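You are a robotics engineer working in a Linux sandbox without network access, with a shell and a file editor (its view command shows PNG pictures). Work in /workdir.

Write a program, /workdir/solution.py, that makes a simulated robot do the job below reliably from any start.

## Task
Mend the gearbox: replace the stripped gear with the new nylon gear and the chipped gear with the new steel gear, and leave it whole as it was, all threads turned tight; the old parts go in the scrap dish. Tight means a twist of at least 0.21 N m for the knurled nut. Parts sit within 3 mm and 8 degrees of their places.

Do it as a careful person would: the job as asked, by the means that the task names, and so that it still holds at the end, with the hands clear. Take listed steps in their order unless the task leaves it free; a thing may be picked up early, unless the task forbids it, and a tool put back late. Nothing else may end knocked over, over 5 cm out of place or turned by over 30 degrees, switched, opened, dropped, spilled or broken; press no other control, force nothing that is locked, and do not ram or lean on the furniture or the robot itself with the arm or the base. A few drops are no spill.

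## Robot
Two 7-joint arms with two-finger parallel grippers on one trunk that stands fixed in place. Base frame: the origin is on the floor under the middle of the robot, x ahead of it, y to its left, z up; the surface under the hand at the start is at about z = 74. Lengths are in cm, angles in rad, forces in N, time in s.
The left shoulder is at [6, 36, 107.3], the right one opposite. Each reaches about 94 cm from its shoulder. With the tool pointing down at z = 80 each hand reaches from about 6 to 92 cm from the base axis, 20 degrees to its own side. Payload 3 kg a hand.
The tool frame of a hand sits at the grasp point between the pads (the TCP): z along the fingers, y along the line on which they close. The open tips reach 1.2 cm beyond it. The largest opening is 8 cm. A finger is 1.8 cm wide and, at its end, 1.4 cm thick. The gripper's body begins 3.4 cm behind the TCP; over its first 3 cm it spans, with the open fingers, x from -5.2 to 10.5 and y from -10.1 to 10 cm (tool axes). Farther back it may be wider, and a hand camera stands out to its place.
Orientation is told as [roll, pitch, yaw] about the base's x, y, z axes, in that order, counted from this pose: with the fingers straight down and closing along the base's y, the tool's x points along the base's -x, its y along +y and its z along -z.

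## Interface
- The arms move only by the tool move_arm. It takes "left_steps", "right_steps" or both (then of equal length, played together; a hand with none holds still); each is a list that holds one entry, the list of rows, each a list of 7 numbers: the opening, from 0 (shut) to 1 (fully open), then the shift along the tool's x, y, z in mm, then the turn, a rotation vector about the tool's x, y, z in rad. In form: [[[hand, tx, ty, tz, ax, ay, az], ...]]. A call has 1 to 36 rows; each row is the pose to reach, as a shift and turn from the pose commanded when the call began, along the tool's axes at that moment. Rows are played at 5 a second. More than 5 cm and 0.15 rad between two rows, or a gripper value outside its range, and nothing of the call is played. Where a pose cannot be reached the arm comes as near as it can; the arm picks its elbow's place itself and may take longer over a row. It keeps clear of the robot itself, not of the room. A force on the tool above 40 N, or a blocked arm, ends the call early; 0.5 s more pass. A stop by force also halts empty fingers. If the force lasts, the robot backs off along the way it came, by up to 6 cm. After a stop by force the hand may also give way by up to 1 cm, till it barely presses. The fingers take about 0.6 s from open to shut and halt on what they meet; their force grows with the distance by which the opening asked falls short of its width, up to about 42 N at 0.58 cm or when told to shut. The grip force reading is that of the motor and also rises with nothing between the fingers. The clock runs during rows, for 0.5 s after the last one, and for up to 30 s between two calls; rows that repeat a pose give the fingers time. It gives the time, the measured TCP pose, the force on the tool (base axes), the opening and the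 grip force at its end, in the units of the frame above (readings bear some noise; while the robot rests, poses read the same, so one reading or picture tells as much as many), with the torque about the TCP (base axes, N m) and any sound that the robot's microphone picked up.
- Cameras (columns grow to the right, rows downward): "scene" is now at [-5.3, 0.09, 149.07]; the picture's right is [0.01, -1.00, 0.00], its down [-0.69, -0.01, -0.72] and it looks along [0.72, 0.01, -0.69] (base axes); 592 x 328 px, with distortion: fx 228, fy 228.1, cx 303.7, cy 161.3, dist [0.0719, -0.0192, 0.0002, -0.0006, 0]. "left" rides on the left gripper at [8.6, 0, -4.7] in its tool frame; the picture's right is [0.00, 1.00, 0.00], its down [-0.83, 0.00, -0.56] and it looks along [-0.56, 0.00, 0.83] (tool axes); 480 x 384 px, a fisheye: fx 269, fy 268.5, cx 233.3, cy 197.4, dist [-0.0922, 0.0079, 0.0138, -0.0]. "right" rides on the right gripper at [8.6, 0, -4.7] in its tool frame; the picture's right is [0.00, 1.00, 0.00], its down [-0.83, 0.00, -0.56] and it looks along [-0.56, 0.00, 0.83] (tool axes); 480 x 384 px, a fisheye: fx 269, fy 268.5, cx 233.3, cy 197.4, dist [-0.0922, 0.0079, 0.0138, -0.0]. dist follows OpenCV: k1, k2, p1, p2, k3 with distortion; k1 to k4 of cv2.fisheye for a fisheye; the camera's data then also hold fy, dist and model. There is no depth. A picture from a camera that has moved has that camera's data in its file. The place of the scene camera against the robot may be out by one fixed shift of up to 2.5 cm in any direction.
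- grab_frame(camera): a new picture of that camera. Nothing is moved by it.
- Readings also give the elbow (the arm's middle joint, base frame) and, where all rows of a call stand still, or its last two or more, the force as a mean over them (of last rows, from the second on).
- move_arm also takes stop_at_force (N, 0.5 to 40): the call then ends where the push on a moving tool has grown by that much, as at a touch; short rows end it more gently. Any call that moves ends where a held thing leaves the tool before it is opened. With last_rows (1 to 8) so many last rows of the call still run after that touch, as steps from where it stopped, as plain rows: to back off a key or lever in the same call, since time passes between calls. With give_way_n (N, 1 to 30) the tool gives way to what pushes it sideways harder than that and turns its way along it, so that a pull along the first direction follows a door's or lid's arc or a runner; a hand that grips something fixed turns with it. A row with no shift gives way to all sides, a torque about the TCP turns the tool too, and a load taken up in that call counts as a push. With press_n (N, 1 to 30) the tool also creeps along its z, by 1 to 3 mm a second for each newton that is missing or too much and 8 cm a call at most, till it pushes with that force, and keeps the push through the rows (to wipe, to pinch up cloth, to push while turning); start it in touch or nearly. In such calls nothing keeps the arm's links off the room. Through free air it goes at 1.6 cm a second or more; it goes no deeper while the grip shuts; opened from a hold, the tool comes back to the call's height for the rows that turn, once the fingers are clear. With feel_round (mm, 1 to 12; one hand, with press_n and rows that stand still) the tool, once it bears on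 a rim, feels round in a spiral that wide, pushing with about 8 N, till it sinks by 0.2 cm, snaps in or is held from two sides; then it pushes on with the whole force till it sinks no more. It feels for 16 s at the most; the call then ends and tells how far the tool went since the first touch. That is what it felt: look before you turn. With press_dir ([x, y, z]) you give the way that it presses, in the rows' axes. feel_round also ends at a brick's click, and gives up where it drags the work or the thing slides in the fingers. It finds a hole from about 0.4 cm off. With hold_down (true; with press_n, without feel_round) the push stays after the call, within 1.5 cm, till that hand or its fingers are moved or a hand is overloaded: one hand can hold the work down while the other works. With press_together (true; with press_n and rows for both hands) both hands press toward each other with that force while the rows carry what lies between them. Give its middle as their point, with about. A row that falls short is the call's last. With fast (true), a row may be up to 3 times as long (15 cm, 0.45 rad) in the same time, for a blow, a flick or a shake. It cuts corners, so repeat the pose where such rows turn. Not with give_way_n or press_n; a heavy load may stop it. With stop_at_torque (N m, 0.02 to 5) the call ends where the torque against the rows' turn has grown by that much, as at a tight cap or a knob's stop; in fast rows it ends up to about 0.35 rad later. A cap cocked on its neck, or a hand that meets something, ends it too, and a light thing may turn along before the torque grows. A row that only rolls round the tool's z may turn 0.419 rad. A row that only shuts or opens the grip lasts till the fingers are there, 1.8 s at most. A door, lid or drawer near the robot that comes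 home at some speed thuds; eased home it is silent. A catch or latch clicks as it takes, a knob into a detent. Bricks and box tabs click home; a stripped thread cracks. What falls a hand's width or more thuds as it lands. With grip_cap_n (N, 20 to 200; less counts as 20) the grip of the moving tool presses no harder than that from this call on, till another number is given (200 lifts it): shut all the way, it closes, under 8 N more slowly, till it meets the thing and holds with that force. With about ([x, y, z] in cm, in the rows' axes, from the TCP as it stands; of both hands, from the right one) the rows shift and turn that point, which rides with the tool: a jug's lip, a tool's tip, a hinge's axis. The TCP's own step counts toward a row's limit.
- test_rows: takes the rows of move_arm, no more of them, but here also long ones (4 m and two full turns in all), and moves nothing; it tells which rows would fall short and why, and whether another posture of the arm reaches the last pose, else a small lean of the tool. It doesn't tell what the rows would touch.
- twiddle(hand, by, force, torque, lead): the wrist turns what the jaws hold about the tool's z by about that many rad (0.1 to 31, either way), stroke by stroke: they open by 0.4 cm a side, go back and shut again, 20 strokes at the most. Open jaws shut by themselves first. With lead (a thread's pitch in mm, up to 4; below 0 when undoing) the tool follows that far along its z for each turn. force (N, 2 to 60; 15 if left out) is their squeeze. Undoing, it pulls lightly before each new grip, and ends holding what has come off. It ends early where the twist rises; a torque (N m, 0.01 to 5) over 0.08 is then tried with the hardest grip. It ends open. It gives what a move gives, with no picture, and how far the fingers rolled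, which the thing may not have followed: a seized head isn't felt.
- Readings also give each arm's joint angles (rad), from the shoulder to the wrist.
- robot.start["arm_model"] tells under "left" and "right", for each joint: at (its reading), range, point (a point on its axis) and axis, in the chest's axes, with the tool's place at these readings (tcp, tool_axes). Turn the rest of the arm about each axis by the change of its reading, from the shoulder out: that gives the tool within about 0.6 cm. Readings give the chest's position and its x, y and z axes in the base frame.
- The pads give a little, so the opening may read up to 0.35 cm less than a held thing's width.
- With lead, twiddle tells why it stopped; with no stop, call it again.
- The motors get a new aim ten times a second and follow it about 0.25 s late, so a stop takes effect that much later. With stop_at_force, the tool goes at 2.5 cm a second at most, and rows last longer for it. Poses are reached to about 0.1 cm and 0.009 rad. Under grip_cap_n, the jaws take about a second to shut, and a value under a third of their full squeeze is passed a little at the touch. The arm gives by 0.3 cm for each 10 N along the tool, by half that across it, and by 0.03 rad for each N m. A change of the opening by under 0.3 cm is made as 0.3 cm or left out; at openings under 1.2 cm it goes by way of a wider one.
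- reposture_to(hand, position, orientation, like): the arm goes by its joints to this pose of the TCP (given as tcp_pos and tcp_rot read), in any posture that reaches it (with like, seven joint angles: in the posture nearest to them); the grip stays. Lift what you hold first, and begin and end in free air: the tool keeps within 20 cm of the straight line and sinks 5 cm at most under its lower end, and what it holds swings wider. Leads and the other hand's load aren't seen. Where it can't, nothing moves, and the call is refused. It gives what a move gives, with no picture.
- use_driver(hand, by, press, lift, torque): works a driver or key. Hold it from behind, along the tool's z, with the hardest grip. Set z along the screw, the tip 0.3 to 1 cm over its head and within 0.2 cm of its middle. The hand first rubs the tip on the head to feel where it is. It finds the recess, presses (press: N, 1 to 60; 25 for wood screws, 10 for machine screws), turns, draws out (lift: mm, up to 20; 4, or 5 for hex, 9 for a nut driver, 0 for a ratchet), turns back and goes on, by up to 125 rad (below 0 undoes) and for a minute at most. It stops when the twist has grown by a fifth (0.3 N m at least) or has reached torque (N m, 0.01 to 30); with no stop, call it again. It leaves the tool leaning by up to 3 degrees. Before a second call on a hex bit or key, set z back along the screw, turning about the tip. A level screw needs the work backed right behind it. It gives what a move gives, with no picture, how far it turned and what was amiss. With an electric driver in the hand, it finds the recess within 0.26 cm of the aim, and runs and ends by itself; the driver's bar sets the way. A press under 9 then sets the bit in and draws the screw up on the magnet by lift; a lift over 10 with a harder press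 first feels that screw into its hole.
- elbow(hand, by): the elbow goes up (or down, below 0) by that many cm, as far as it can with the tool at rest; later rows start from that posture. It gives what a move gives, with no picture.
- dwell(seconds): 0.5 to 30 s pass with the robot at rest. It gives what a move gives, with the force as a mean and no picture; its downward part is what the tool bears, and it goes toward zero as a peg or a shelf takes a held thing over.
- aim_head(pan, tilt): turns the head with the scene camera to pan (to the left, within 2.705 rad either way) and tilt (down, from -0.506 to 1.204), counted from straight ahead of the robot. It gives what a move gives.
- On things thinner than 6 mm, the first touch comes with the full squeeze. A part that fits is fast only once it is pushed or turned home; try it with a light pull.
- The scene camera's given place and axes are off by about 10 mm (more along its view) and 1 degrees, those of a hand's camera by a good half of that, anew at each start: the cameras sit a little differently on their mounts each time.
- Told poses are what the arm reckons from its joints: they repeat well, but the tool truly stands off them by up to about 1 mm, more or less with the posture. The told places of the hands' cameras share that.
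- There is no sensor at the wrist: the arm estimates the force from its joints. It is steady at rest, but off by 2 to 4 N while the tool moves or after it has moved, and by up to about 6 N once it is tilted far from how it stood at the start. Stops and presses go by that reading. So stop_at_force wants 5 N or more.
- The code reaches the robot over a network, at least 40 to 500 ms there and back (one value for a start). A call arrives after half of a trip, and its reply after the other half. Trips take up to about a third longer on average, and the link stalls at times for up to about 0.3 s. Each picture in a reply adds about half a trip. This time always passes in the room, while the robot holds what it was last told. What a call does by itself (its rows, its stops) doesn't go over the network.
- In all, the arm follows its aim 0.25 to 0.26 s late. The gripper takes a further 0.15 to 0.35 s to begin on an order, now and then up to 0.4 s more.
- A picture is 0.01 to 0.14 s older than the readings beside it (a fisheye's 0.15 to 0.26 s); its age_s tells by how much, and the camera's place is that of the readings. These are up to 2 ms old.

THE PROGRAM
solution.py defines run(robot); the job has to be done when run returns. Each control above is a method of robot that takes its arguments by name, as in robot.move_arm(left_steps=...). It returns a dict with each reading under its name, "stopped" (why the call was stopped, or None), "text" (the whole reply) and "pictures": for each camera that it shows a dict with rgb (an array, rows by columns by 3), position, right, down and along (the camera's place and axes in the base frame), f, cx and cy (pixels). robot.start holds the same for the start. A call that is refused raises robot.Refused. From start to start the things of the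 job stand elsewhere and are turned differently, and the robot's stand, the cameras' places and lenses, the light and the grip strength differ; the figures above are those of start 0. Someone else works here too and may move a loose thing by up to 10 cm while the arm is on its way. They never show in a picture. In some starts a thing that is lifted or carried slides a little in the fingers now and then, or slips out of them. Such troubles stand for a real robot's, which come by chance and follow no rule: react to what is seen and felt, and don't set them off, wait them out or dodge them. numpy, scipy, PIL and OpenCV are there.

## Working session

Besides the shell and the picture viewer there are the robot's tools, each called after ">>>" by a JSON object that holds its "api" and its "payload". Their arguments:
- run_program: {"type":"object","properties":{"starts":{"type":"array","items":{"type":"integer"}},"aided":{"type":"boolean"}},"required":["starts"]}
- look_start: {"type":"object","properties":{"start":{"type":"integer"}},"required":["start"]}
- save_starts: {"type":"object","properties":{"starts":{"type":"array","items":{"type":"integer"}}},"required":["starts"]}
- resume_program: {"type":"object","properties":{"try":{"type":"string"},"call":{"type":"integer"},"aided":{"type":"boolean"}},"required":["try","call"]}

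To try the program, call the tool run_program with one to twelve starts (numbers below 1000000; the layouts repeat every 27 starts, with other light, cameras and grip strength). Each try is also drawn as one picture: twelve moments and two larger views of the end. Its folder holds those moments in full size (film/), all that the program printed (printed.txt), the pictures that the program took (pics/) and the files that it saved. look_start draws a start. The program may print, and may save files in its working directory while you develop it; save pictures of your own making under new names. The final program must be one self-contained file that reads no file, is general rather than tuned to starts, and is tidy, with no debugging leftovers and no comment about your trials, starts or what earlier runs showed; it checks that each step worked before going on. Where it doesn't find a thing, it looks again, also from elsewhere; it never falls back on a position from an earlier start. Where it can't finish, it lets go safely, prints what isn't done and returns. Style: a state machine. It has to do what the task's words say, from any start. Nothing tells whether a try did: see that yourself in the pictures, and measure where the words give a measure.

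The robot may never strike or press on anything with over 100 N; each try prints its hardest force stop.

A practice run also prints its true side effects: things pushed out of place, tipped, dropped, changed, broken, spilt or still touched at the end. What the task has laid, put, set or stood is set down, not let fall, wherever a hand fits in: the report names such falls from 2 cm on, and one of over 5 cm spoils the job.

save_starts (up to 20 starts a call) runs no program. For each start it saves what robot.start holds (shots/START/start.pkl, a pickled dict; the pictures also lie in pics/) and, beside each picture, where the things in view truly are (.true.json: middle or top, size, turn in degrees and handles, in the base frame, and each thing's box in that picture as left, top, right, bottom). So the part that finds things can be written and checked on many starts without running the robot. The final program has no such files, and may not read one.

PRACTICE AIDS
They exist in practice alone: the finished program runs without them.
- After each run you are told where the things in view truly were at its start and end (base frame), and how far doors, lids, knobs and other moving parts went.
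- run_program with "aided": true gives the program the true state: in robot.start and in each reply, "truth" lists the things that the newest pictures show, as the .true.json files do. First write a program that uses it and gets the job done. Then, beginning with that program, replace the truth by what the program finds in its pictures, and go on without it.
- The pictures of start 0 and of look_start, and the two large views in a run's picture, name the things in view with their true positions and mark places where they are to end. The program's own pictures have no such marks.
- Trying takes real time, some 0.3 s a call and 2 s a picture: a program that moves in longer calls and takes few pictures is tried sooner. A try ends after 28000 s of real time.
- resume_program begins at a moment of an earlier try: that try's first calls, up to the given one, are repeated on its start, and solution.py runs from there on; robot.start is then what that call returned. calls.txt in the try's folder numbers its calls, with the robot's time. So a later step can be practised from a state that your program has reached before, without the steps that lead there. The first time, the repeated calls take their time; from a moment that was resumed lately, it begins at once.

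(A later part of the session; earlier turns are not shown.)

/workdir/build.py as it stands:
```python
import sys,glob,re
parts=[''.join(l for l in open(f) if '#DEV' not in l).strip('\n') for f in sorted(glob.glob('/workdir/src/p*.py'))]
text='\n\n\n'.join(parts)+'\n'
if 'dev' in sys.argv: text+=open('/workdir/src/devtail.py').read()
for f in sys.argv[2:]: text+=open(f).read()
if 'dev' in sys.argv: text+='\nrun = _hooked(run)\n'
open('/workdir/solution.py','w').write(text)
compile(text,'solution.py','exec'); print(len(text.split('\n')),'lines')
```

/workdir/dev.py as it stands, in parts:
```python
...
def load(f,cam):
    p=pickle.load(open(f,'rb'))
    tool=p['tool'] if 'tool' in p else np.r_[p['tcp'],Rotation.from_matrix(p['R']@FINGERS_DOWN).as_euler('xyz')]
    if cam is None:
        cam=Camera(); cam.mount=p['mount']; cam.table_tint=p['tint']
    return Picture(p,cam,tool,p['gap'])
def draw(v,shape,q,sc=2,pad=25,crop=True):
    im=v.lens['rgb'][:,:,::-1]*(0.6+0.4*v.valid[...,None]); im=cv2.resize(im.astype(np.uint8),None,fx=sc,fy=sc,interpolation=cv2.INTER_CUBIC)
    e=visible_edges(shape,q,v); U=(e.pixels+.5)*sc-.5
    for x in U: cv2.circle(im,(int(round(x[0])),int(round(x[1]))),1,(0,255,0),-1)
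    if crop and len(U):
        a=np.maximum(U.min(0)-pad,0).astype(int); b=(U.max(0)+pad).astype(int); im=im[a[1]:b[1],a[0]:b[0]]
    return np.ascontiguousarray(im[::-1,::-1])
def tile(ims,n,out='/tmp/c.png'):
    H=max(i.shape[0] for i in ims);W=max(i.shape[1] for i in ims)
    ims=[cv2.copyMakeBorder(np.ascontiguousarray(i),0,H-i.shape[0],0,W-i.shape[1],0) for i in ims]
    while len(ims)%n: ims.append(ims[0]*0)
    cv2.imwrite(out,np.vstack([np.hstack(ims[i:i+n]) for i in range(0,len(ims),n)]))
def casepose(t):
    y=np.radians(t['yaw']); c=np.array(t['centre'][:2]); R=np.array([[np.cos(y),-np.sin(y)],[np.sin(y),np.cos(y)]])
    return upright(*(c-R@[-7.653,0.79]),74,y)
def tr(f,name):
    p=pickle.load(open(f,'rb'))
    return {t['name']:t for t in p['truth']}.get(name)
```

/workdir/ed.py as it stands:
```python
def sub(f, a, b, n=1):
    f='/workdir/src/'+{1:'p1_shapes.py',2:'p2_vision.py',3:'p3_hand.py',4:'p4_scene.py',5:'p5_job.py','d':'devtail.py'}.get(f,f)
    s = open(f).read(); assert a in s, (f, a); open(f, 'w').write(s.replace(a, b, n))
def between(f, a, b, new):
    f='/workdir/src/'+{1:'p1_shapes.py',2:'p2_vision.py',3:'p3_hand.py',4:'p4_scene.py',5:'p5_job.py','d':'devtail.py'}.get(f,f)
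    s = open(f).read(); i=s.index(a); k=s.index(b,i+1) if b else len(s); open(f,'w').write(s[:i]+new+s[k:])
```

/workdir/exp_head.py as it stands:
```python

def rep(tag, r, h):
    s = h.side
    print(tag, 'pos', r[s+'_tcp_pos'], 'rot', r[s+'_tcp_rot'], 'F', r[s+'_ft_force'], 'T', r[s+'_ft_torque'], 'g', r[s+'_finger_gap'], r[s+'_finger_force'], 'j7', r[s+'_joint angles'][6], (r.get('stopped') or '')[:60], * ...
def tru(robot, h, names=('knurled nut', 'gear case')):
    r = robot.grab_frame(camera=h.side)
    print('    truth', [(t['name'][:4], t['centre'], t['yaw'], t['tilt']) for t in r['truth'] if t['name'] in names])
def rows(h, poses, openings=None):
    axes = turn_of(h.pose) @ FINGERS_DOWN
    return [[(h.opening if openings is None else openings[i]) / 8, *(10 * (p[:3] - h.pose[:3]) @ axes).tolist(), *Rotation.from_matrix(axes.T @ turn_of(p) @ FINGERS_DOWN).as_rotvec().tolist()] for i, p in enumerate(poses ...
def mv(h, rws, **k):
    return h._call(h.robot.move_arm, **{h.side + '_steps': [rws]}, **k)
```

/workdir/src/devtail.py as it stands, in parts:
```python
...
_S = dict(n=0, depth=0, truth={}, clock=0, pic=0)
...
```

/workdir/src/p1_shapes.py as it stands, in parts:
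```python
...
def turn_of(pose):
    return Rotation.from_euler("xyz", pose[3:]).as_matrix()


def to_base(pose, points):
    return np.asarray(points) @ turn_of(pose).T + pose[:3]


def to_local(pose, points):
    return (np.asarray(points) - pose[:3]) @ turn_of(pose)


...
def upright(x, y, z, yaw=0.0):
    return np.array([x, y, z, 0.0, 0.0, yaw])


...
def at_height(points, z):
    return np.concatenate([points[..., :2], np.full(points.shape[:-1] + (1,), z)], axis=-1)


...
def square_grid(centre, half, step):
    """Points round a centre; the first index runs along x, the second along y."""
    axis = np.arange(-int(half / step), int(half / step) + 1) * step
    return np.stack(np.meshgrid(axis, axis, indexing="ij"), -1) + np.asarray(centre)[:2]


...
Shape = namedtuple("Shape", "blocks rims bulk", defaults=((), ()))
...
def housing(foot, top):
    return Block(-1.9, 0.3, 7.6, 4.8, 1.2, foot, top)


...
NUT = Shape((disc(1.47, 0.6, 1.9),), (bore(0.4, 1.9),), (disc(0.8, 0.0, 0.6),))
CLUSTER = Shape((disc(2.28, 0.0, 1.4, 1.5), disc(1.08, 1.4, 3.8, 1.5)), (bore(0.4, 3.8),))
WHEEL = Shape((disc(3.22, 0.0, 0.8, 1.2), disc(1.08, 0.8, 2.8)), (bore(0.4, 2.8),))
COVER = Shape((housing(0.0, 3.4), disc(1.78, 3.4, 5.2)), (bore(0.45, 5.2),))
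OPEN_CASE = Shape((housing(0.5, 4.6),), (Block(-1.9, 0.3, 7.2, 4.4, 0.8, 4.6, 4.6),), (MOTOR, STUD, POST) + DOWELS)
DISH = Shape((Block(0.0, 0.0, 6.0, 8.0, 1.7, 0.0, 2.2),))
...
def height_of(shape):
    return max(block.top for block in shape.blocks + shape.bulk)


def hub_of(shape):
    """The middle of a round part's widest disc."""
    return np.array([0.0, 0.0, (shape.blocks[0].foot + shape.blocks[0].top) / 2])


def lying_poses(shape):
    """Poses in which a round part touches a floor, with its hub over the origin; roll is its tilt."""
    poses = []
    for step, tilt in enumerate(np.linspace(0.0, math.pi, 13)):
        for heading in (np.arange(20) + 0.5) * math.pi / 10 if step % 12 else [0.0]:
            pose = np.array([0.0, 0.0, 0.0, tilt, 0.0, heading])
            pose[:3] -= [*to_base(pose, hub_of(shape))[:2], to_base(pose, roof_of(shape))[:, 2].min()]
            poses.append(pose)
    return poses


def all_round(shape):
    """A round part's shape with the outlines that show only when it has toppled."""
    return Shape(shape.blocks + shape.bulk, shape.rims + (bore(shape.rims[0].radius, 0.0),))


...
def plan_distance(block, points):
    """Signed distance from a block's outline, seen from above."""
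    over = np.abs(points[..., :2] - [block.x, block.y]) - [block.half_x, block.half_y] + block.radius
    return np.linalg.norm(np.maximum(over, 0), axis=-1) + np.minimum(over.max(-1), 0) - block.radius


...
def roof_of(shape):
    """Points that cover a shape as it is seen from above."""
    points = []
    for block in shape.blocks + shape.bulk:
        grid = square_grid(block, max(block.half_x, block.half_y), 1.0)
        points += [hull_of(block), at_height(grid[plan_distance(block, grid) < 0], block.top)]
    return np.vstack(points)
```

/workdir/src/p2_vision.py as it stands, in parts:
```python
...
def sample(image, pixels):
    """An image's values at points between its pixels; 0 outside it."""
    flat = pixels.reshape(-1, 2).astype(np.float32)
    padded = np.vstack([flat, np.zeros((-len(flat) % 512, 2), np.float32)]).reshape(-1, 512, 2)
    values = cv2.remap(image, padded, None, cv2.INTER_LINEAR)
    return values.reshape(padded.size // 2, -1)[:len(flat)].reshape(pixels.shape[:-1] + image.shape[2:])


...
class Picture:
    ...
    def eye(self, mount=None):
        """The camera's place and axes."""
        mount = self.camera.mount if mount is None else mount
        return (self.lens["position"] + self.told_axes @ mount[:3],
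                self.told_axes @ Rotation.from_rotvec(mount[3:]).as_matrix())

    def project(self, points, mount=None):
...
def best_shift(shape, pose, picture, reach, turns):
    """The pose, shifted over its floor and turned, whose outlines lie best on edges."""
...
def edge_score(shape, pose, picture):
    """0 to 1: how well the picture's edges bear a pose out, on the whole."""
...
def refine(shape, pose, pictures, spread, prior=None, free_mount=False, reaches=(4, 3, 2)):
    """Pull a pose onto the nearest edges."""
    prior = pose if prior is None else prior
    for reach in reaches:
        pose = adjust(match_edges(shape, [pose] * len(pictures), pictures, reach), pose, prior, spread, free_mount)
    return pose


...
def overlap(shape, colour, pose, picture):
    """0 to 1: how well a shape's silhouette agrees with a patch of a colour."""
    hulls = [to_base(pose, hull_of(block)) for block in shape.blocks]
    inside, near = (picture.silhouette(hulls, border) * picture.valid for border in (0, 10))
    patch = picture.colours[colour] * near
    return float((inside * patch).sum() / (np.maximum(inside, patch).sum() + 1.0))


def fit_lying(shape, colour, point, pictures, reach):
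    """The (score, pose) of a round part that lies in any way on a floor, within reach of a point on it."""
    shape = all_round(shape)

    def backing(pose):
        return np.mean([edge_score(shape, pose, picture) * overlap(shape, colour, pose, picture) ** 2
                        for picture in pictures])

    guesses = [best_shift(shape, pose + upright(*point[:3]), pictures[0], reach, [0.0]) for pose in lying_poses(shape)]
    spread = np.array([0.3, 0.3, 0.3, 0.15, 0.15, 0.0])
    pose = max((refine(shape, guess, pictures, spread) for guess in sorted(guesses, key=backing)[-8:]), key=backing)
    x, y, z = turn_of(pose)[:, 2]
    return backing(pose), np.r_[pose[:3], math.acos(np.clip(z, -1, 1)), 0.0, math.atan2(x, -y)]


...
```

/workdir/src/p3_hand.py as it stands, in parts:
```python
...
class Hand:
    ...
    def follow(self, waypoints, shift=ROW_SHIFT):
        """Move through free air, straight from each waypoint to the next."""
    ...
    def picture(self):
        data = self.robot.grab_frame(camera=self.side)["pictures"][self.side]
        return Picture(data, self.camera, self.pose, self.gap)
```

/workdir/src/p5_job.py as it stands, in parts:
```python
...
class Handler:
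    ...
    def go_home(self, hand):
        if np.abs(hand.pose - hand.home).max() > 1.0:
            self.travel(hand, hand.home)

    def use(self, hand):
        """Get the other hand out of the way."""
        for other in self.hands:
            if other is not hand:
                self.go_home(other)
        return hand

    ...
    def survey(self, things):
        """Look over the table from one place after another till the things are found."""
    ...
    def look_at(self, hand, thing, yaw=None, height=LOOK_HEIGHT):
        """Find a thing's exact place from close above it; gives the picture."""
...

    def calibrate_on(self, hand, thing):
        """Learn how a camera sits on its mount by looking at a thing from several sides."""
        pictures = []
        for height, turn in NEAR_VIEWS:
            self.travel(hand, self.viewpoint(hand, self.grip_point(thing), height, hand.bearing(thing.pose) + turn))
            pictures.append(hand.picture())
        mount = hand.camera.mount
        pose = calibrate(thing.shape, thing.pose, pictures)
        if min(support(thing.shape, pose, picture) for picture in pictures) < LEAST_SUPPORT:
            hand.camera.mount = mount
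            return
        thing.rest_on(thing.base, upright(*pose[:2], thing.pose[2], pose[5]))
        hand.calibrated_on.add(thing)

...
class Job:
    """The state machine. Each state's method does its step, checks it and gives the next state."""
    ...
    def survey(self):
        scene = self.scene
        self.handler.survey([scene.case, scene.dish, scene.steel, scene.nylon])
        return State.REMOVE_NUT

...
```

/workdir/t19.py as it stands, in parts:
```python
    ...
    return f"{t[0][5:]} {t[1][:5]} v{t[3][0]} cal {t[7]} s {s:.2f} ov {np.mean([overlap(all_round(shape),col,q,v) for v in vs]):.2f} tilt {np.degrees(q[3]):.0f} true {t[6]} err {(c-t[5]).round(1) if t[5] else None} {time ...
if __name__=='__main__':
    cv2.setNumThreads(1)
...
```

>>> {"api": "run_program", "payload": {"starts": [1,2,3,5,7,9,10,11,12,13,14,16], "aided": true}}

```text
start 1: the program ran to its end; ended at 267 s after 135 calls; force stops 0; side effects: none; picture: runs/035_start1/film.png
truly, at the start (base frame, cm): gear case middle [69.2, -6.1, 79.6], turned -113.0 degrees; nylon gear middle [58.7, 15.2, 75.9], turned -125.0 degrees; steel gear middle [67.5, 23.9, 75.4], turned -85.0 degrees; gearbox cover middle [66.6, -11.3, 81.2], turned -113.0 degrees; knurled nut middle [65.5, -12.9, 84.7], turned -113.0 degrees; scrap top [68.0, -33.0, 74.4], turned -90.0 degrees; scrap dish middle [68.0, -33.0, 75.1], turned -90.0 degrees
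truly, at the end (base frame, cm): gear case middle [69.1, -6.2, 79.6], turned -113.0 degrees; nylon gear middle [58.7, 15.2, 75.9], turned -125.0 degrees; steel gear middle [67.5, 23.9, 75.4], turned -85.0 degrees; gearbox cover middle [62.0, -17.1, 80.7], turned -141.0 degrees; knurled nut middle [50.8, -9.0, 74.9], turned -40.0 degrees; stripped gear middle [67.1, -8.7, 78.9], turned -113.0 degrees; chipped gear middle [65.5, -12.9, 80.1], turned -113.0 degrees; scrap top [68.0, -33.0, 74.4], turned -90.0 degrees; scrap dish middle [68.0, -33.0, 75.1], turned -90.0 degrees; leaflet middle [95.4, 1.7, 87.3], turned -89.0 degrees
DROP cover d 6.6 dir [ 17. -14.] at [ 5.1 -1.6  6.7] tilt 37 15

start 2: the program ran to its end; ended at 302 s after 134 calls; force stops 0; side effects: none; picture: runs/035_start2/film.png
truly, at the start (base frame, cm): gear case middle [71.3, 2.0, 79.6], turned -129.0 degrees; nylon gear middle [57.9, 23.0, 75.9], turned -93.0 degrees; steel gear middle [80.2, 33.5, 75.4], turned -103.0 degrees; gearbox cover middle [67.3, -2.2, 81.2], turned -129.0 degrees; knurled nut middle [65.8, -3.4, 84.7], turned -129.0 degrees; scrap top [68.0, -23.0, 74.4], turned -90.0 degrees; scrap dish middle [68.0, -23.0, 75.1], turned -90.0 degrees; leaflet middle [99.1, 14.2, 87.3], turned -97.0 degrees
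truly, at the end (base frame, cm): gear case middle [71.3, 2.0, 79.6], turned -129.0 degrees; nylon gear middle [57.9, 23.0, 75.9], turned -93.0 degrees; steel gear middle [80.2, 33.5, 75.4], turned -103.0 degrees; gearbox cover middle [67.2, -2.2, 81.2], turned -129.0 degrees; knurled nut middle [53.8, 5.1, 74.9], turned -93.0 degrees; scrap top [68.0, -23.0, 74.4], turned -90.0 degrees; scrap dish middle [68.0, -23.0, 75.1], turned -90.0 degrees; leaflet middle [99.1, 14.2, 87.3], turned -97.0 degrees
DROP cover d 3.3 dir [ 17. -12.] at [-1.9  0.2  7.2] tilt 0 15

start 3: the program ran to its end; ended at 404 s after 194 calls; force stops 0; side effects: none; picture: runs/035_start3/film.png
truly, at the start (base frame, cm): gear case middle [77.0, 11.5, 79.6], turned -127.0 degrees; nylon gear middle [53.0, 13.5, 75.9], turned -130.0 degrees; steel gear middle [72.8, 29.2, 75.4], turned -105.0 degrees; gearbox cover middle [73.1, 7.2, 81.2], turned -127.0 degrees; knurled nut middle [71.7, 5.9, 84.7], turned -127.0 degrees; scrap top [69.7, -17.6, 74.4], turned -125.0 degrees; scrap dish middle [69.7, -17.6, 75.1], turned -125.0 degrees
truly, at the end (base frame, cm): gear case middle [77.0, 11.5, 79.6], turned -128.0 degrees; nylon gear middle [53.0, 13.5, 75.9], turned -130.0 degrees; steel gear middle [72.8, 29.2, 75.4], turned -105.0 degrees; gearbox cover middle [56.1, 28.0, 76.6], turned -128.0 degrees; knurled nut middle [57.0, -2.0, 74.9], turned -39.0 degrees; stripped gear middle [71.9, 2.3, 79.5], turned -64.0 degrees; chipped gear middle [67.3, -15.8, 75.8], turned 154.0 degrees; scrap top [69.7, -17.6, 74.4], turned -125.0 degrees; scrap dish middle [69.7, -17.6, 75.1], turned -125.0 degrees; leaflet middle [101.9, 2.7, 87.3], turned -89.0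 degrees
DROP stripped gear d 6.1 dir [20. 13.] at [2.7 2.5 5.5] tilt 24 32

start 5: the program ran to its end; ended at 396 s after 168 calls; force stops 0; side effects: gb stripped gear was dropped, not set down; picture: runs/035_start5/film.png
truly, at the start (base frame, cm): gear case middle [75.1, -7.2, 79.6], turned -48.0 degrees; nylon gear middle [74.7, 13.2, 75.9], turned -107.0 degrees; steel gear middle [70.1, 26.3, 75.4], turned -79.0 degrees; gearbox cover middle [78.6, -11.8, 81.2], turned -48.0 degrees; knurled nut middle [79.7, -13.4, 84.7], turned -48.0 degrees; scrap top [73.0, -33.0, 74.4], turned -90.0 degrees; scrap dish middle [73.0, -33.0, 75.1], turned -90.0 degrees
truly, at the end (base frame, cm): gear case middle [75.1, -7.3, 79.6], turned -48.0 degrees; nylon gear middle [74.7, 13.2, 75.9], turned -107.0 degrees; steel gear middle [70.1, 26.3, 75.4], turned -79.0 degrees; gearbox cover middle [55.1, -6.9, 76.6], turned -48.0 degrees; knurled nut middle [64.1, -18.0, 74.9], turned 23.0 degrees; stripped gear middle [76.7, -10.2, 78.9], turned -42.0 degrees; chipped gear middle [69.8, -33.0, 75.8], turned -46.0 degrees; scrap top [73.0, -33.0, 74.4], turned -90.0 degrees; leaflet middle [104.5, -12.3, 87.3], turned -84.0 degrees; scrap dish middle [73.0, -33.0, 75.1], turned -90.0 degrees
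DROP stripped gear d 3.1 dir [ 10. -18.] at [-4.4 -0.   4.9] tilt 0 24

start 7: the program ran to its end; ended at 303 s after 146 calls; force stops 0; side effects: none; picture: runs/035_start7/film.png
truly, at the start (base frame, cm): gear case middle [56.1, -1.0, 79.6], turned -124.0 degrees; nylon gear middle [65.2, 21.7, 75.9], turned -61.0 degrees; steel gear middle [54.3, 30.0, 75.4], turned -102.0 degrees; gearbox cover middle [52.5, -5.5, 81.2], turned -124.0 degrees; knurled nut middle [51.2, -6.9, 84.7], turned -124.0 degrees; scrap top [63.0, -28.0, 74.4], turned -90.0 degrees; scrap dish middle [63.0, -28.0, 75.1], turned -90.0 degrees; leaflet middle [92.5, 1.2, 87.3], turned -99.0 degrees
truly, at the end (base frame, cm): gear case middle [56.1, -1.0, 79.6], turned -124.0 degrees; nylon gear middle [65.2, 21.7, 75.9], turned -61.0 degrees; steel gear middle [54.3, 30.0, 75.4], turned -102.0 degrees; gearbox cover middle [42.0, -24.0, 76.6], turned -124.0 degrees; knurled nut middle [38.0, 0.0, 74.9], turned -88.0 degrees; stripped gear middle [53.7, -3.2, 78.9], turned -124.0 degrees; chipped gear middle [51.2, -6.9, 80.1], turned -125.0 degrees; scrap top [63.0, -28.0, 74.4], turned -90.0 degrees; scrap dish middle [63.0, -28.0, 75.1], turned -90.0 degrees; leaflet middle [92.5, 1.2, 87.3], turned -99.0 degrees
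DROP chipped gear d 2.4 dir [11. 22.] at [-0.1 -0.   6.1] tilt 0 18

start 9: the program ran to its end; ended at 305 s after 134 calls; force stops 0; side effects: none; picture: runs/035_start9/film.png
truly, at the start (base frame, cm): gear case middle [69.3, 28.0, 79.6], turned -80.0 degrees; nylon gear middle [54.8, 22.9, 75.9], turned -68.0 degrees; steel gear middle [61.4, 33.4, 75.4], turned -101.0 degrees; gearbox cover middle [69.8, 22.2, 81.2], turned -80.0 degrees; knurled nut middle [69.9, 20.3, 84.7], turned -80.0 degrees; scrap top [63.0, -28.0, 74.4], turned -90.0 degrees; scrap dish middle [63.0, -28.0, 75.1], turned -90.0 degrees; leaflet middle [91.7, -1.4, 87.3], turned -96.0 degrees
truly, at the end (base frame, cm): gear case middle [69.3, 28.0, 79.6], turned -80.0 degrees; nylon gear middle [54.8, 22.9, 75.9], turned -68.0 degrees; steel gear middle [61.4, 33.4, 75.4], turned -101.0 degrees; gearbox cover middle [69.8, 21.7, 83.7], turned -80.0 degrees; knurled nut middle [58.1, 9.0, 74.9], turned -5.0 degrees; stripped gear middle [69.1, 24.7, 78.9], turned -112.0 degrees; chipped gear middle [69.9, 20.3, 80.1], turned -80.0 degrees; scrap top [63.0, -28.0, 74.4], turned -90.0 degrees; leaflet middle [91.7, -1.4, 87.3], turned -96.0 degrees; scrap dish middle [63.0, -28.0, 75.1], turned -90.0 degrees
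DROP cover d 1.0 dir [ 25. -14.] at [-1.4  0.1  9.7] tilt 25 15

start 10: the program ran to its end; ended at 286 s after 134 calls; force stops 0; side effects: none; picture: runs/035_start10/film.png
truly, at the start (base frame, cm): gear case middle [60.6, -1.3, 79.6], turned -126.0 degrees; nylon gear middle [63.7, 20.6, 75.9], turned -123.0 degrees; steel gear middle [66.2, 29.9, 75.4], turned -85.0 degrees; gearbox cover middle [56.8, -5.7, 81.2], turned -126.0 degrees; knurled nut middle [55.5, -7.0, 84.7], turned -126.0 degrees; scrap top [63.0, -28.0, 74.4], turned -90.0 degrees; scrap dish middle [63.0, -28.0, 75.1], turned -90.0 degrees
truly, at the end (base frame, cm): gear case middle [60.6, -1.3, 79.6], turned -126.0 degrees; nylon gear middle [63.7, 20.6, 75.9], turned -123.0 degrees; steel gear middle [66.2, 29.9, 75.4], turned -85.0 degrees; gearbox cover middle [53.1, -5.1, 82.2], turned -123.0 degrees; knurled nut middle [43.0, 1.0, 74.9], turned -87.0 degrees; scrap top [63.0, -28.0, 74.4], turned -90.0 degrees; scrap dish middle [63.0, -28.0, 75.1], turned -90.0 degrees; leaflet middle [90.0, 9.7, 87.3], turned -85.0 degrees
DROP cover d 6.1 dir [ 18. -12.] at [-0.1 -3.   8.2] tilt 40 15

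start 11: the program ran to its end; ended at 330 s after 169 calls; force stops 0; side effects: gb stripped gear was dropped, not set down; picture: runs/035_start11/film.png
truly, at the start (base frame, cm): gear case middle [72.7, -6.5, 79.6], turned -111.0 degrees; nylon gear middle [56.7, 4.3, 75.9], turned -107.0 degrees; steel gear middle [72.6, 23.9, 75.4], turned -86.0 degrees; gearbox cover middle [70.2, -11.8, 81.2], turned -111.0 degrees; knurled nut middle [69.2, -13.4, 84.7], turned -111.0 degrees; scrap top [68.0, -33.0, 74.4], turned -90.0 degrees; scrap dish middle [68.0, -33.0, 75.1], turned -90.0 degrees
truly, at the end (base frame, cm): gear case middle [72.7, -6.6, 79.6], turned -111.0 degrees; nylon gear middle [56.7, 4.3, 75.9], turned -107.0 degrees; steel gear middle [72.6, 23.9, 75.4], turned -86.0 degrees; gearbox cover middle [48.1, -22.0, 76.6], turned -111.0 degrees; knurled nut middle [55.0, -9.0, 74.9], turned -42.0 degrees; stripped gear middle [70.8, -9.3, 78.9], turned -109.0 degrees; chipped gear middle [64.9, -33.0, 75.8], turned -136.0 degrees; scrap top [68.0, -33.0, 74.4], turned -90.0 degrees; scrap dish middle [68.0, -33.0, 75.1], turned -90.0 degrees; leaflet middle [98.7, -9.6, 87.3], turned -86.0 degrees
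DROP stripped gear d 4.0 dir [19.  6.] at [-4.5  0.   4.9] tilt 0 24

start 12: the program ran to its end; ended at 339 s after 167 calls; force stops 0; side effects: none; picture: runs/035_start12/film.png
truly, at the start (base frame, cm): gear case middle [72.5, 0.1, 79.6], turned -92.0 degrees; nylon gear middle [52.0, 21.3, 75.9], turned -70.0 degrees; steel gear middle [68.9, 19.6, 75.4], turned -93.0 degrees; gearbox cover middle [71.7, -5.6, 81.2], turned -92.0 degrees; knurled nut middle [71.4, -7.5, 84.7], turned -92.0 degrees; scrap top [63.0, -28.0, 74.4], turned -90.0 degrees; scrap dish middle [63.0, -28.0, 75.1], turned -90.0 degrees
truly, at the end (base frame, cm): gear case middle [72.5, 0.1, 79.6], turned -93.0 degrees; nylon gear middle [52.0, 21.3, 75.9], turned -70.0 degrees; steel gear middle [68.9, 19.6, 75.4], turned -93.0 degrees; gearbox cover middle [55.0, 6.1, 76.6], turned -92.0 degrees; knurled nut middle [56.9, -7.9, 74.9], turned -12.0 degrees; stripped gear middle [71.5, -3.0, 78.9], turned -93.0 degrees; chipped gear middle [59.8, -28.0, 75.8], turned -132.0 degrees; scrap top [63.0, -28.0, 74.4], turned -90.0 degrees; leaflet middle [91.5, 4.7, 87.3], turned -86.0 degrees; scrap dish middle [63.0, -28.0, 75.1], turned -90.0 degrees
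DROP stripped gear d 2.1 dir [21. -7.] at [-4.6 -0.   4.9] tilt 0 24

start 13: the program ran to its end; ended at 292 s after 133 calls; force stops 0; side effects: none; picture: runs/035_start13/film.png
truly, at the start (base frame, cm): gear case middle [74.3, 5.9, 79.6], turned -62.0 degrees; nylon gear middle [55.6, 31.7, 75.9], turned -111.0 degrees; steel gear middle [79.5, 36.6, 75.4], turned -101.0 degrees; gearbox cover middle [76.5, 0.6, 81.2], turned -62.0 degrees; knurled nut middle [77.2, -1.2, 84.7], turned -62.0 degrees; scrap top [68.0, -18.0, 74.4], turned -90.0 degrees; scrap dish middle [68.0, -18.0, 75.1], turned -90.0 degrees
truly, at the end (base frame, cm): gear case middle [74.3, 5.9, 79.6], turned -62.0 degrees; nylon gear middle [55.6, 31.7, 75.9], turned -111.0 degrees; steel gear middle [79.5, 36.6, 75.4], turned -101.0 degrees; gearbox cover middle [76.5, 0.6, 81.2], turned -62.0 degrees; knurled nut middle [61.1, -1.9, 74.9], turned 18.0 degrees; scrap top [68.0, -18.0, 74.4], turned -90.0 degrees; leaflet middle [100.4, 3.1, 87.3], turned -87.0 degrees; scrap dish middle [68.0, -18.0, 75.1], turned -90.0 degrees
DROP cover d 3.7 dir [-15. -24.] at [-1.8  0.3  7.2] tilt 0 15

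start 14: the program ran to its end; ended at 358 s after 166 calls; force stops 0; side effects: gb stripped gear was dropped, not set down; picture: runs/035_start14/film.png
truly, at the start (base frame, cm): gear case middle [73.8, -0.3, 79.6], turned -123.0 degrees; nylon gear middle [57.4, 19.2, 75.9], turned -105.0 degrees; steel gear middle [76.6, 32.7, 75.4], turned -105.0 degrees; gearbox cover middle [70.3, -4.9, 81.2], turned -123.0 degrees; knurled nut middle [69.0, -6.3, 84.7], turned -123.0 degrees; scrap top [68.0, -23.0, 74.4], turned -90.0 degrees; scrap dish middle [68.0, -23.0, 75.1], turned -90.0 degrees
truly, at the end (base frame, cm): gear case middle [73.8, -0.4, 79.6], turned -123.0 degrees; nylon gear middle [57.4, 19.2, 75.9], turned -105.0 degrees; steel gear middle [76.6, 32.7, 75.4], turned -105.0 degrees; gearbox cover middle [49.0, -11.9, 76.6], turned -123.0 degrees; knurled nut middle [56.1, 1.1, 74.9], turned -71.0 degrees; stripped gear middle [71.4, -2.6, 78.9], turned -123.0 degrees; chipped gear middle [64.8, -23.2, 75.8], turned -135.0 degrees; scrap top [68.0, -23.0, 74.4], turned -90.0 degrees; scrap dish middle [68.0, -23.0, 75.1], turned -90.0 degrees; leaflet middle [99.2, 5.3, 87.3], turned -85.0 degrees
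DROP stripped gear d 1.5 dir [15.  8.] at [-4.6 -0.   4.9] tilt 0 24

start 16: the program ran to its end; ended at 389 s after 204 calls; force stops 0; side effects: gb stripped gear was dropped, not set down; picture: runs/035_start16/film.png
truly, at the start (base frame, cm): gear case middle [73.5, 11.8, 79.6], turned -85.0 degrees; nylon gear middle [58.8, 15.3, 75.9], turned -98.0 degrees; steel gear middle [60.3, 25.7, 75.4], turned -80.0 degrees; gearbox cover middle [73.5, 6.1, 81.2], turned -85.0 degrees; knurled nut middle [73.4, 4.1, 84.7], turned -85.0 degrees; scrap top [68.0, -33.0, 74.4], turned -90.0 degrees; scrap dish middle [68.0, -33.0, 75.1], turned -90.0 degrees
truly, at the end (base frame, cm): gear case middle [73.4, 11.8, 79.6], turned -85.0 degrees; nylon gear middle [58.8, 15.3, 75.9], turned -98.0 degrees; steel gear middle [60.3, 25.7, 75.4], turned -80.0 degrees; gearbox cover middle [46.0, 6.0, 76.6], turned -85.0 degrees; knurled nut middle [59.2, 2.0, 74.9], turned -5.0 degrees; stripped gear middle [71.0, 5.2, 78.7], turned 8.0 degrees; chipped gear middle [64.8, -33.1, 75.8], turned -115.0 degrees; scrap top [68.0, -33.0, 74.4], turned -90.0 degrees; leaflet middle [100.0, 6.7, 87.3], turned -84.0 degrees; scrap dish middle [68.0, -33.0, 75.1], turned -90.0 degrees
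DROP stripped gear d 2.8 dir [37. -8.] at [-1.2 -2.1  4.7] tilt 118 34
```

```bash
cd /workdir && python3 - <<'E'
from dev import *
ims=[]
for r,k in (('035_start1',15),('035_start9',15),('035_start10',15),('035_start3',32),('035_start16',34)):
    v=load(f'runs/{r}/v{k:03d}.pkl',None)
    t=tr(f'runs/{r}/v{k:03d}.pkl','gear case'); px=v.project(casepose(t)[:3]+[0,0,4]).astype(int)
    im=cv2.copyMakeBorder(v.lens['rgb'],150,150,150,150,0)[px[1]+40:px[1]+260,px[0]+10:px[0]+290]
    ims.append(cv2.resize(im[::-1,::-1,::-1],None,fx=1.7,fy=1.7,interpolation=cv2.INTER_CUBIC))
tile(ims,3)
E
```

```text
(no output)
```

View /tmp/c.png

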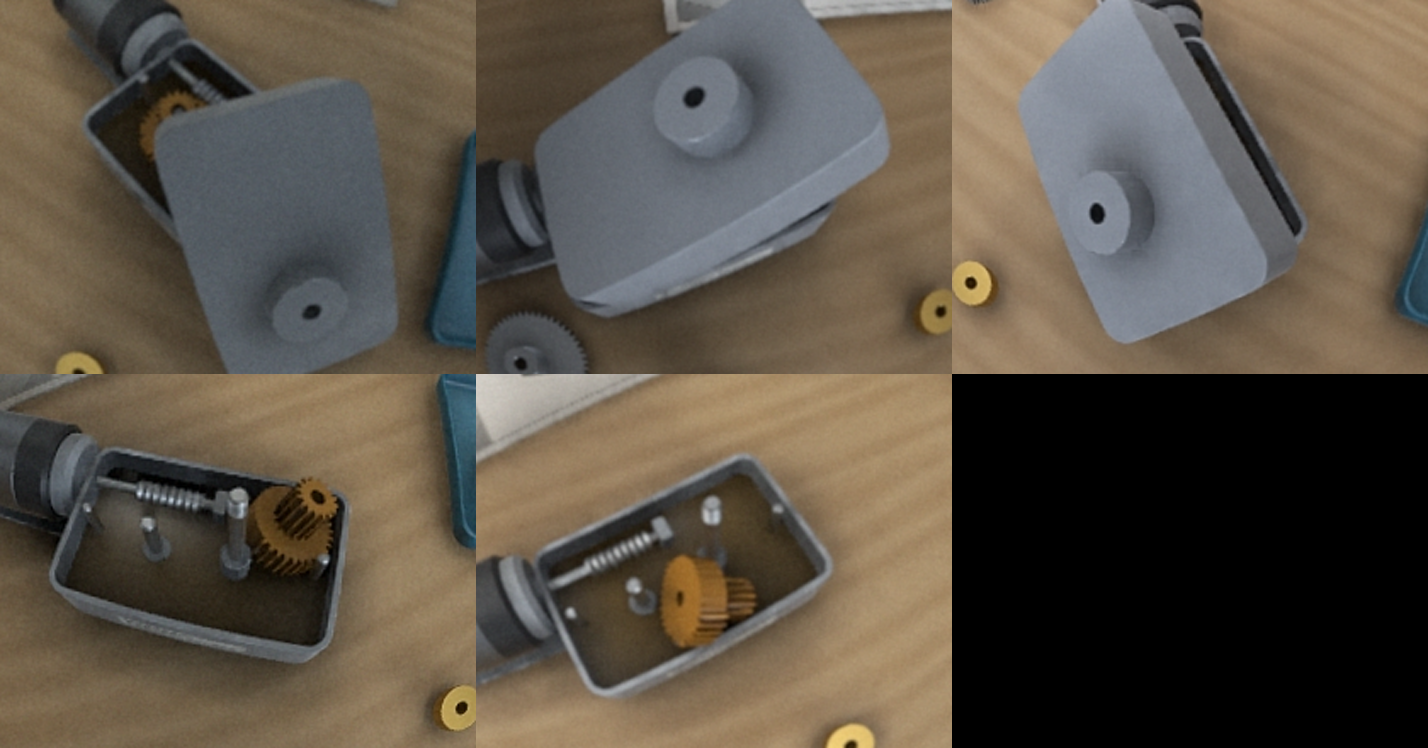

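```bash
cd /workdir && cat > e10.py <<'E'

def run(robot):
    job = Job(robot); H = job.handler; sc = job.scene
    L, R = H.hands
    job.survey(); H.look_at(H.use(L), sc.case); H.go_home(L)
    L.follow([upright(50, 22, 100, -1.57)]); L.follow([np.array([50, 16, 100, 0, -0.9, -1.57])])
    for yaw in (0.0, 1.57, 0.8, -0.8):
        R.opening = 3.45
        try: R.follow([upright(50, -12, 100, yaw)])
        except Setback as e: print(e)
        L.picture(); _pk.dump(R.pose, open(f"r{_S['pic']:03d}.pkl", 'wb')); print(_S['pic'], R.pose, L.pose)
E
python3 build.py dev exp_head.py e10.py
```

```text
1717 lines
```

>>> {"api": "run_program", "payload": {"starts": [12], "aided": true}}

```text
start 12: the program ran to its end; ended at 67 s after 32 calls; force stops 0; side effects: none; picture: runs/036_start12/film.png
truly, at the start (base frame, cm): gear case middle [72.5, 0.1, 79.6], turned -92.0 degrees; nylon gear middle [52.0, 21.3, 75.9], turned -70.0 degrees; steel gear middle [68.9, 19.6, 75.4], turned -93.0 degrees; gearbox cover middle [71.7, -5.6, 81.2], turned -92.0 degrees; knurled nut middle [71.4, -7.5, 84.7], turned -92.0 degrees; scrap top [63.0, -28.0, 74.4], turned -90.0 degrees; scrap dish middle [63.0, -28.0, 75.1], turned -90.0 degrees
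truly, at the end (base frame, cm): gear case middle [72.5, 0.1, 79.6], turned -92.0 degrees; nylon gear middle [52.0, 21.3, 75.9], turned -70.0 degrees; steel gear middle [68.9, 19.6, 75.4], turned -93.0 degrees; gearbox cover middle [71.7, -5.6, 81.2], turned -92.0 degrees; knurled nut middle [71.4, -7.5, 84.7], turned -92.0 degrees; scrap top [63.0, -28.0, 74.4], turned -90.0 degrees; scrap dish middle [63.0, -28.0, 75.1], turned -90.0 degrees
11 [ 49.93 -11.97  99.88  -0.01   0.01   0.01] [49.96 15.96 99.93 -0.01 -0.9  -1.56]
12 [ 49.94 -11.95  99.97  -0.    -0.     1.57] [49.96 15.96 99.93 -0.01 -0.9  -1.56]
13 [ 50.06 -12.04 100.     0.     0.     0.8 ] [49.96 15.96 99.93 -0.01 -0.9  -1.56]
14 [ 49.96 -12.01 100.02   0.    -0.    -0.8 ] [49.96 15.96 99.93 -0.01 -0.9  -1.56]
```

```bash
cd /workdir && python3 - <<'E'
from dev import *
ims=[]
for k,ax in ((11,0),(12,1)):
    v=load(f'runs/036_start12/v{k:03d}.pkl',None); q=pickle.load(open(f'runs/036_start12/r{k:03d}.pkl','rb'))
    S=26; u=np.arange(-13*S,13*S)/S; z=np.arange(16*S,-3*S,-1)/S
    U,Z=np.meshgrid(u,z); P=np.zeros(U.shape+(3,)); P[...,ax]=U; P[...,2]=Z
    im=sample(v.lens['rgb'].astype(np.float32),v.project(to_base(q,P)))[...,::-1].astype(np.uint8).copy()
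    for a in range(-12,13,2):
        for b in range(-2,16,2): cv2.circle(im,((a+13)*S,(16-b)*S),2,(0,0,255) if a==0 or b==0 else (0,255,0),-1)
    ims.append(im); print(to_local(q,v.eye()[0]))
for k in (13,14): ims.append(cv2.resize(load(f'runs/036_start12/v{k:03d}.pkl',None).lens['rgb'][::-1,::-1,::-1][60:260,110:370],None,fx=2.4,fy=2.4))
tile(ims,2)
E
```

```text
[ 0.138 38.515 -3.338]
[38.461  0.128 -3.697]
```

View /tmp/c.png

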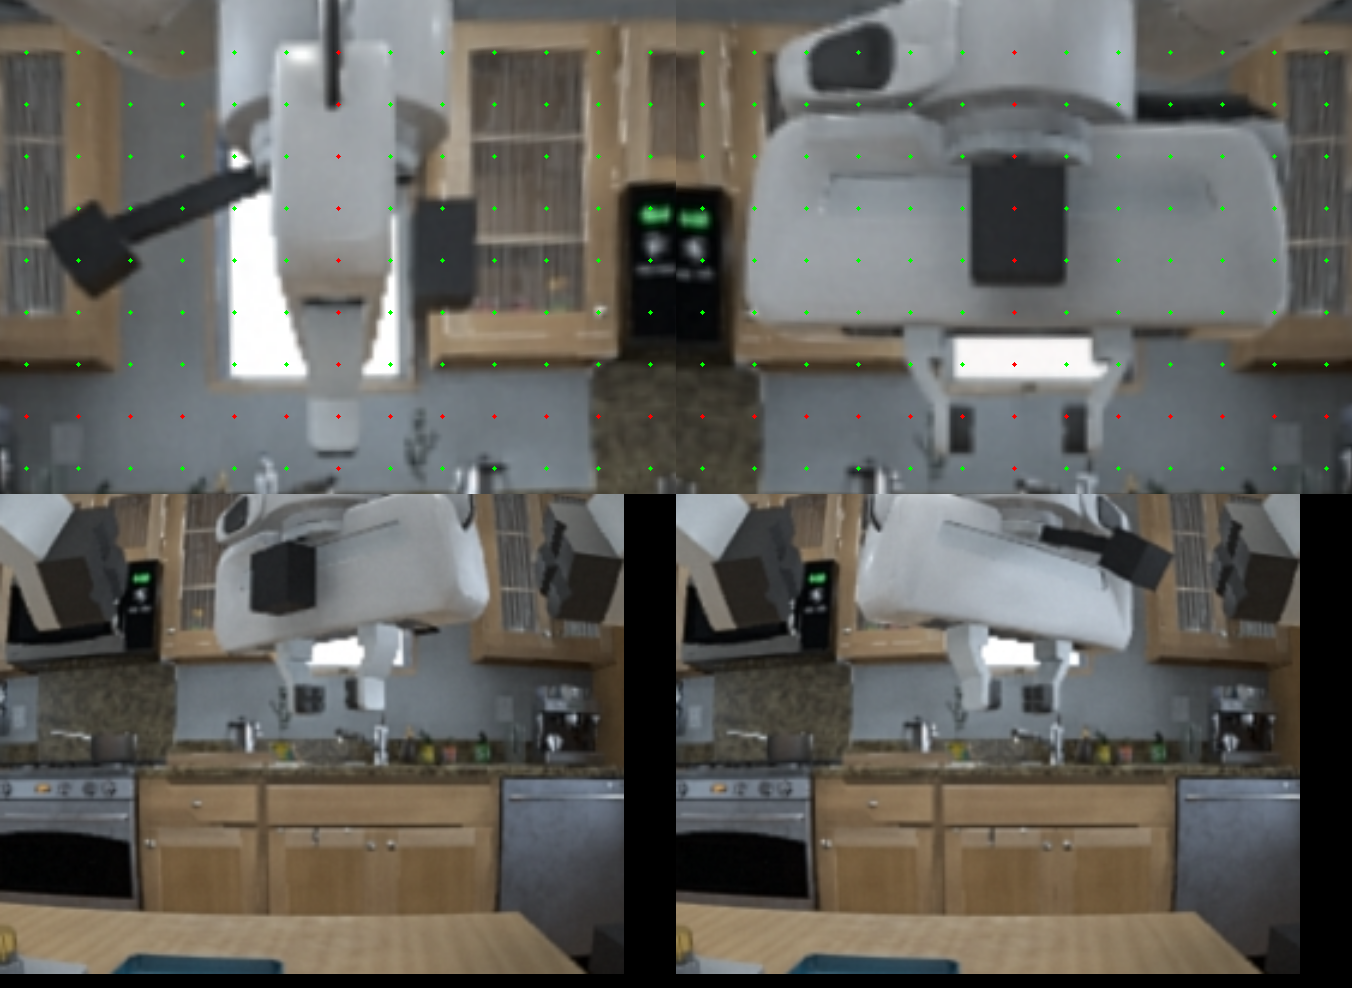

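```bash
cd /workdir && cp -r src src_034 && python3 - <<'E'
from ed import *
between(1, "def lying_poses", "def all_round", '''def lying_poses(shape, steepest):
    """Poses in which a round part touches a floor, with its hub over the origin; roll is its tilt."""
    poses = []
    for tilt in np.arange(0.0, steepest + 0.01, math.pi / 12):
        count = math.ceil(20 * math.sin(tilt) + 0.01)
        for heading in (np.arange(count) + 0.1) * 2 * math.pi / count:
            pose = np.array([0.0, 0.0, 0.0, tilt, 0.0, heading])
            pose[:3] -= [*to_base(pose, hub_of(shape))[:2], to_base(pose, roof_of(shape))[:, 2].min()]
            poses.append(pose)
    return poses


''')
sub(1, "OPEN_CASE = Shape(", "BOSS = Shape(COVER.blocks[1:], COVER.rims)\nOPEN_CASE = Shape(")
between(2, "def fit_lying", "def calibrate", '''def fit_lying(shape, colour, points, pictures, steepest=math.pi):
    """The (score, pose) of a round thing that lies in any way on a floor at about one of the points."""
    def edges(pose):
        return np.mean([edge_score(shape, pose, picture) for picture in pictures])

    def backing(pose, pictures=pictures):
        return np.mean([edge_score(shape, pose, picture) * overlap(shape, colour, pose, picture) ** 2
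                        for picture in pictures])

    def best_depth(pose):
        sight = upright(*(to_base(pose, hub_of(shape)) - pictures[0].eye()[0]))
        return max((pose + sight * rise / sight[2] for rise in np.linspace(-1.2, 1.2, 9)), key=edges)

    poses = lying_poses(shape, steepest)
    guesses = [best_shift(shape, pose + upright(*point[:3]), pictures[0], 2.2, [0.0])
               for point in points for pose in poses]
    guesses.sort(key=lambda pose: -backing(pose, pictures[:1]))
    guesses = sorted(map(best_depth, guesses[:20 + 3 * len(points)]), key=backing)[-10:]
    spread = np.array([0.3, 0.3, 0.3, 0.15, 0.15, 0.0])
    pose = max((refine(shape, guess, pictures, spread) for guess in guesses), key=backing)
    x, y, z = turn_of(pose)[:, 2]
    return backing(pose), np.r_[pose[:3], math.acos(np.clip(z, -1, 1)), 0.0, math.atan2(x, -y)]


''')
E
cat > t20.py <<'E'
from dev import *
import sys
from multiprocessing import Pool
SH={'knurled nut':(NUT,'gold'),'nylon gear':(CLUSTER,'grey'),'stripped gear':(CLUSTER,'gold'),'steel gear':(WHEEL,'grey'),'chipped gear':(WHEEL,'grey')}
def one(a):
    r,k,name=a
    fs=[f'runs/{r}/v{k+i:03d}.pkl' for i in range(3)]; vs=[load(f,None) for f in fs]
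    case=casepose(tr(fs[0],'gear case')); t0=time.process_time()
    if name=='cover':
        shape,col=BOSS,'grey'; floors=(5.5,7.7,9.9,12.1); margin=4.5; st=math.pi/3; T=tr(fs[0],'gearbox cover')
    else:
        shape,col=SH[name]; shape=all_round(shape); floors=(2.2,4.4,6.6); margin=0.5; st=math.pi; T=tr(fs[0],name)
    g=square_grid((-1.9,0.3),13.3,4.4).reshape(-1,2); g=g[plan_distance(housing(0,1),g)<margin+1]
    pts=np.vstack([to_base(case,at_height(g,z)) for z in floors])
    s,q=fit_lying(shape,col,pts,vs,st)
    c=to_base(q,[0,0,2.6 if name=='cover' else height_of(shape)/2])
    print(f"{r} {name} n {len(pts)} s {s:.2f} e {np.mean([edge_score(shape,q,v) for v in vs]):.2f} tilt {np.degrees(q[3]):.0f} true {T['tilt']} err {(c-T['centre']).round(1)} {time.process_time()-t0:.0f}s",flush=True)
    return [draw(v,shape,q,sc=3,pad=60) for v in vs[:2]]
if __name__=='__main__':
    cv2.setNumThreads(1)
    jobs=[('035_start1',15,'cover'),('035_start9',15,'cover'),('035_start10',15,'cover'),('035_start2',15,'cover'),('035_start3',32,'stripped gear'),('035_start16',34,'stripped gear'),('035_start7',18,'chipped gear'),('035_start16',34,'chipped gear')]
    with Pool(2) as p: tile(sum(p.map(one,jobs,1),[]),4)
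E
OMP_NUM_THREADS=1 python3 t20.py
```

```text
035_start1 cover n 100 s 0.12 e 0.66 tilt 37 true 37 err [-1.3 -0.8 -1.2] 21s
035_start9 cover n 100 s 0.20 e 0.83 tilt 25 true 26 err [ 0.1 -1.7  0.8] 22s
035_start2 cover n 100 s 0.15 e 0.44 tilt 66 true 0 err [-1.8 -4.   7.5] 24s
035_start10 cover n 100 s 0.19 e 0.81 tilt 39 true 40 err [-1.2 -1.3 -0.4] 25s
035_start3 stripped gear n 45 s 0.50 e 0.80 tilt 25 true 24 err [-0.   0.  -0.1] 50s
035_start16 stripped gear n 45 s 0.43 e 0.69 tilt 119 true 118 err [-0.1  0.  -0.2] 49s
035_start7 chipped gear n 45 s 0.16 e 0.48 tilt 134 true 0 err [-1.5 -3.2 -1.5] 61s
035_start16 chipped gear n 45 s 0.16 e 0.37 tilt 42 true 0 err [10.4 48.4  2.9] 64s
```

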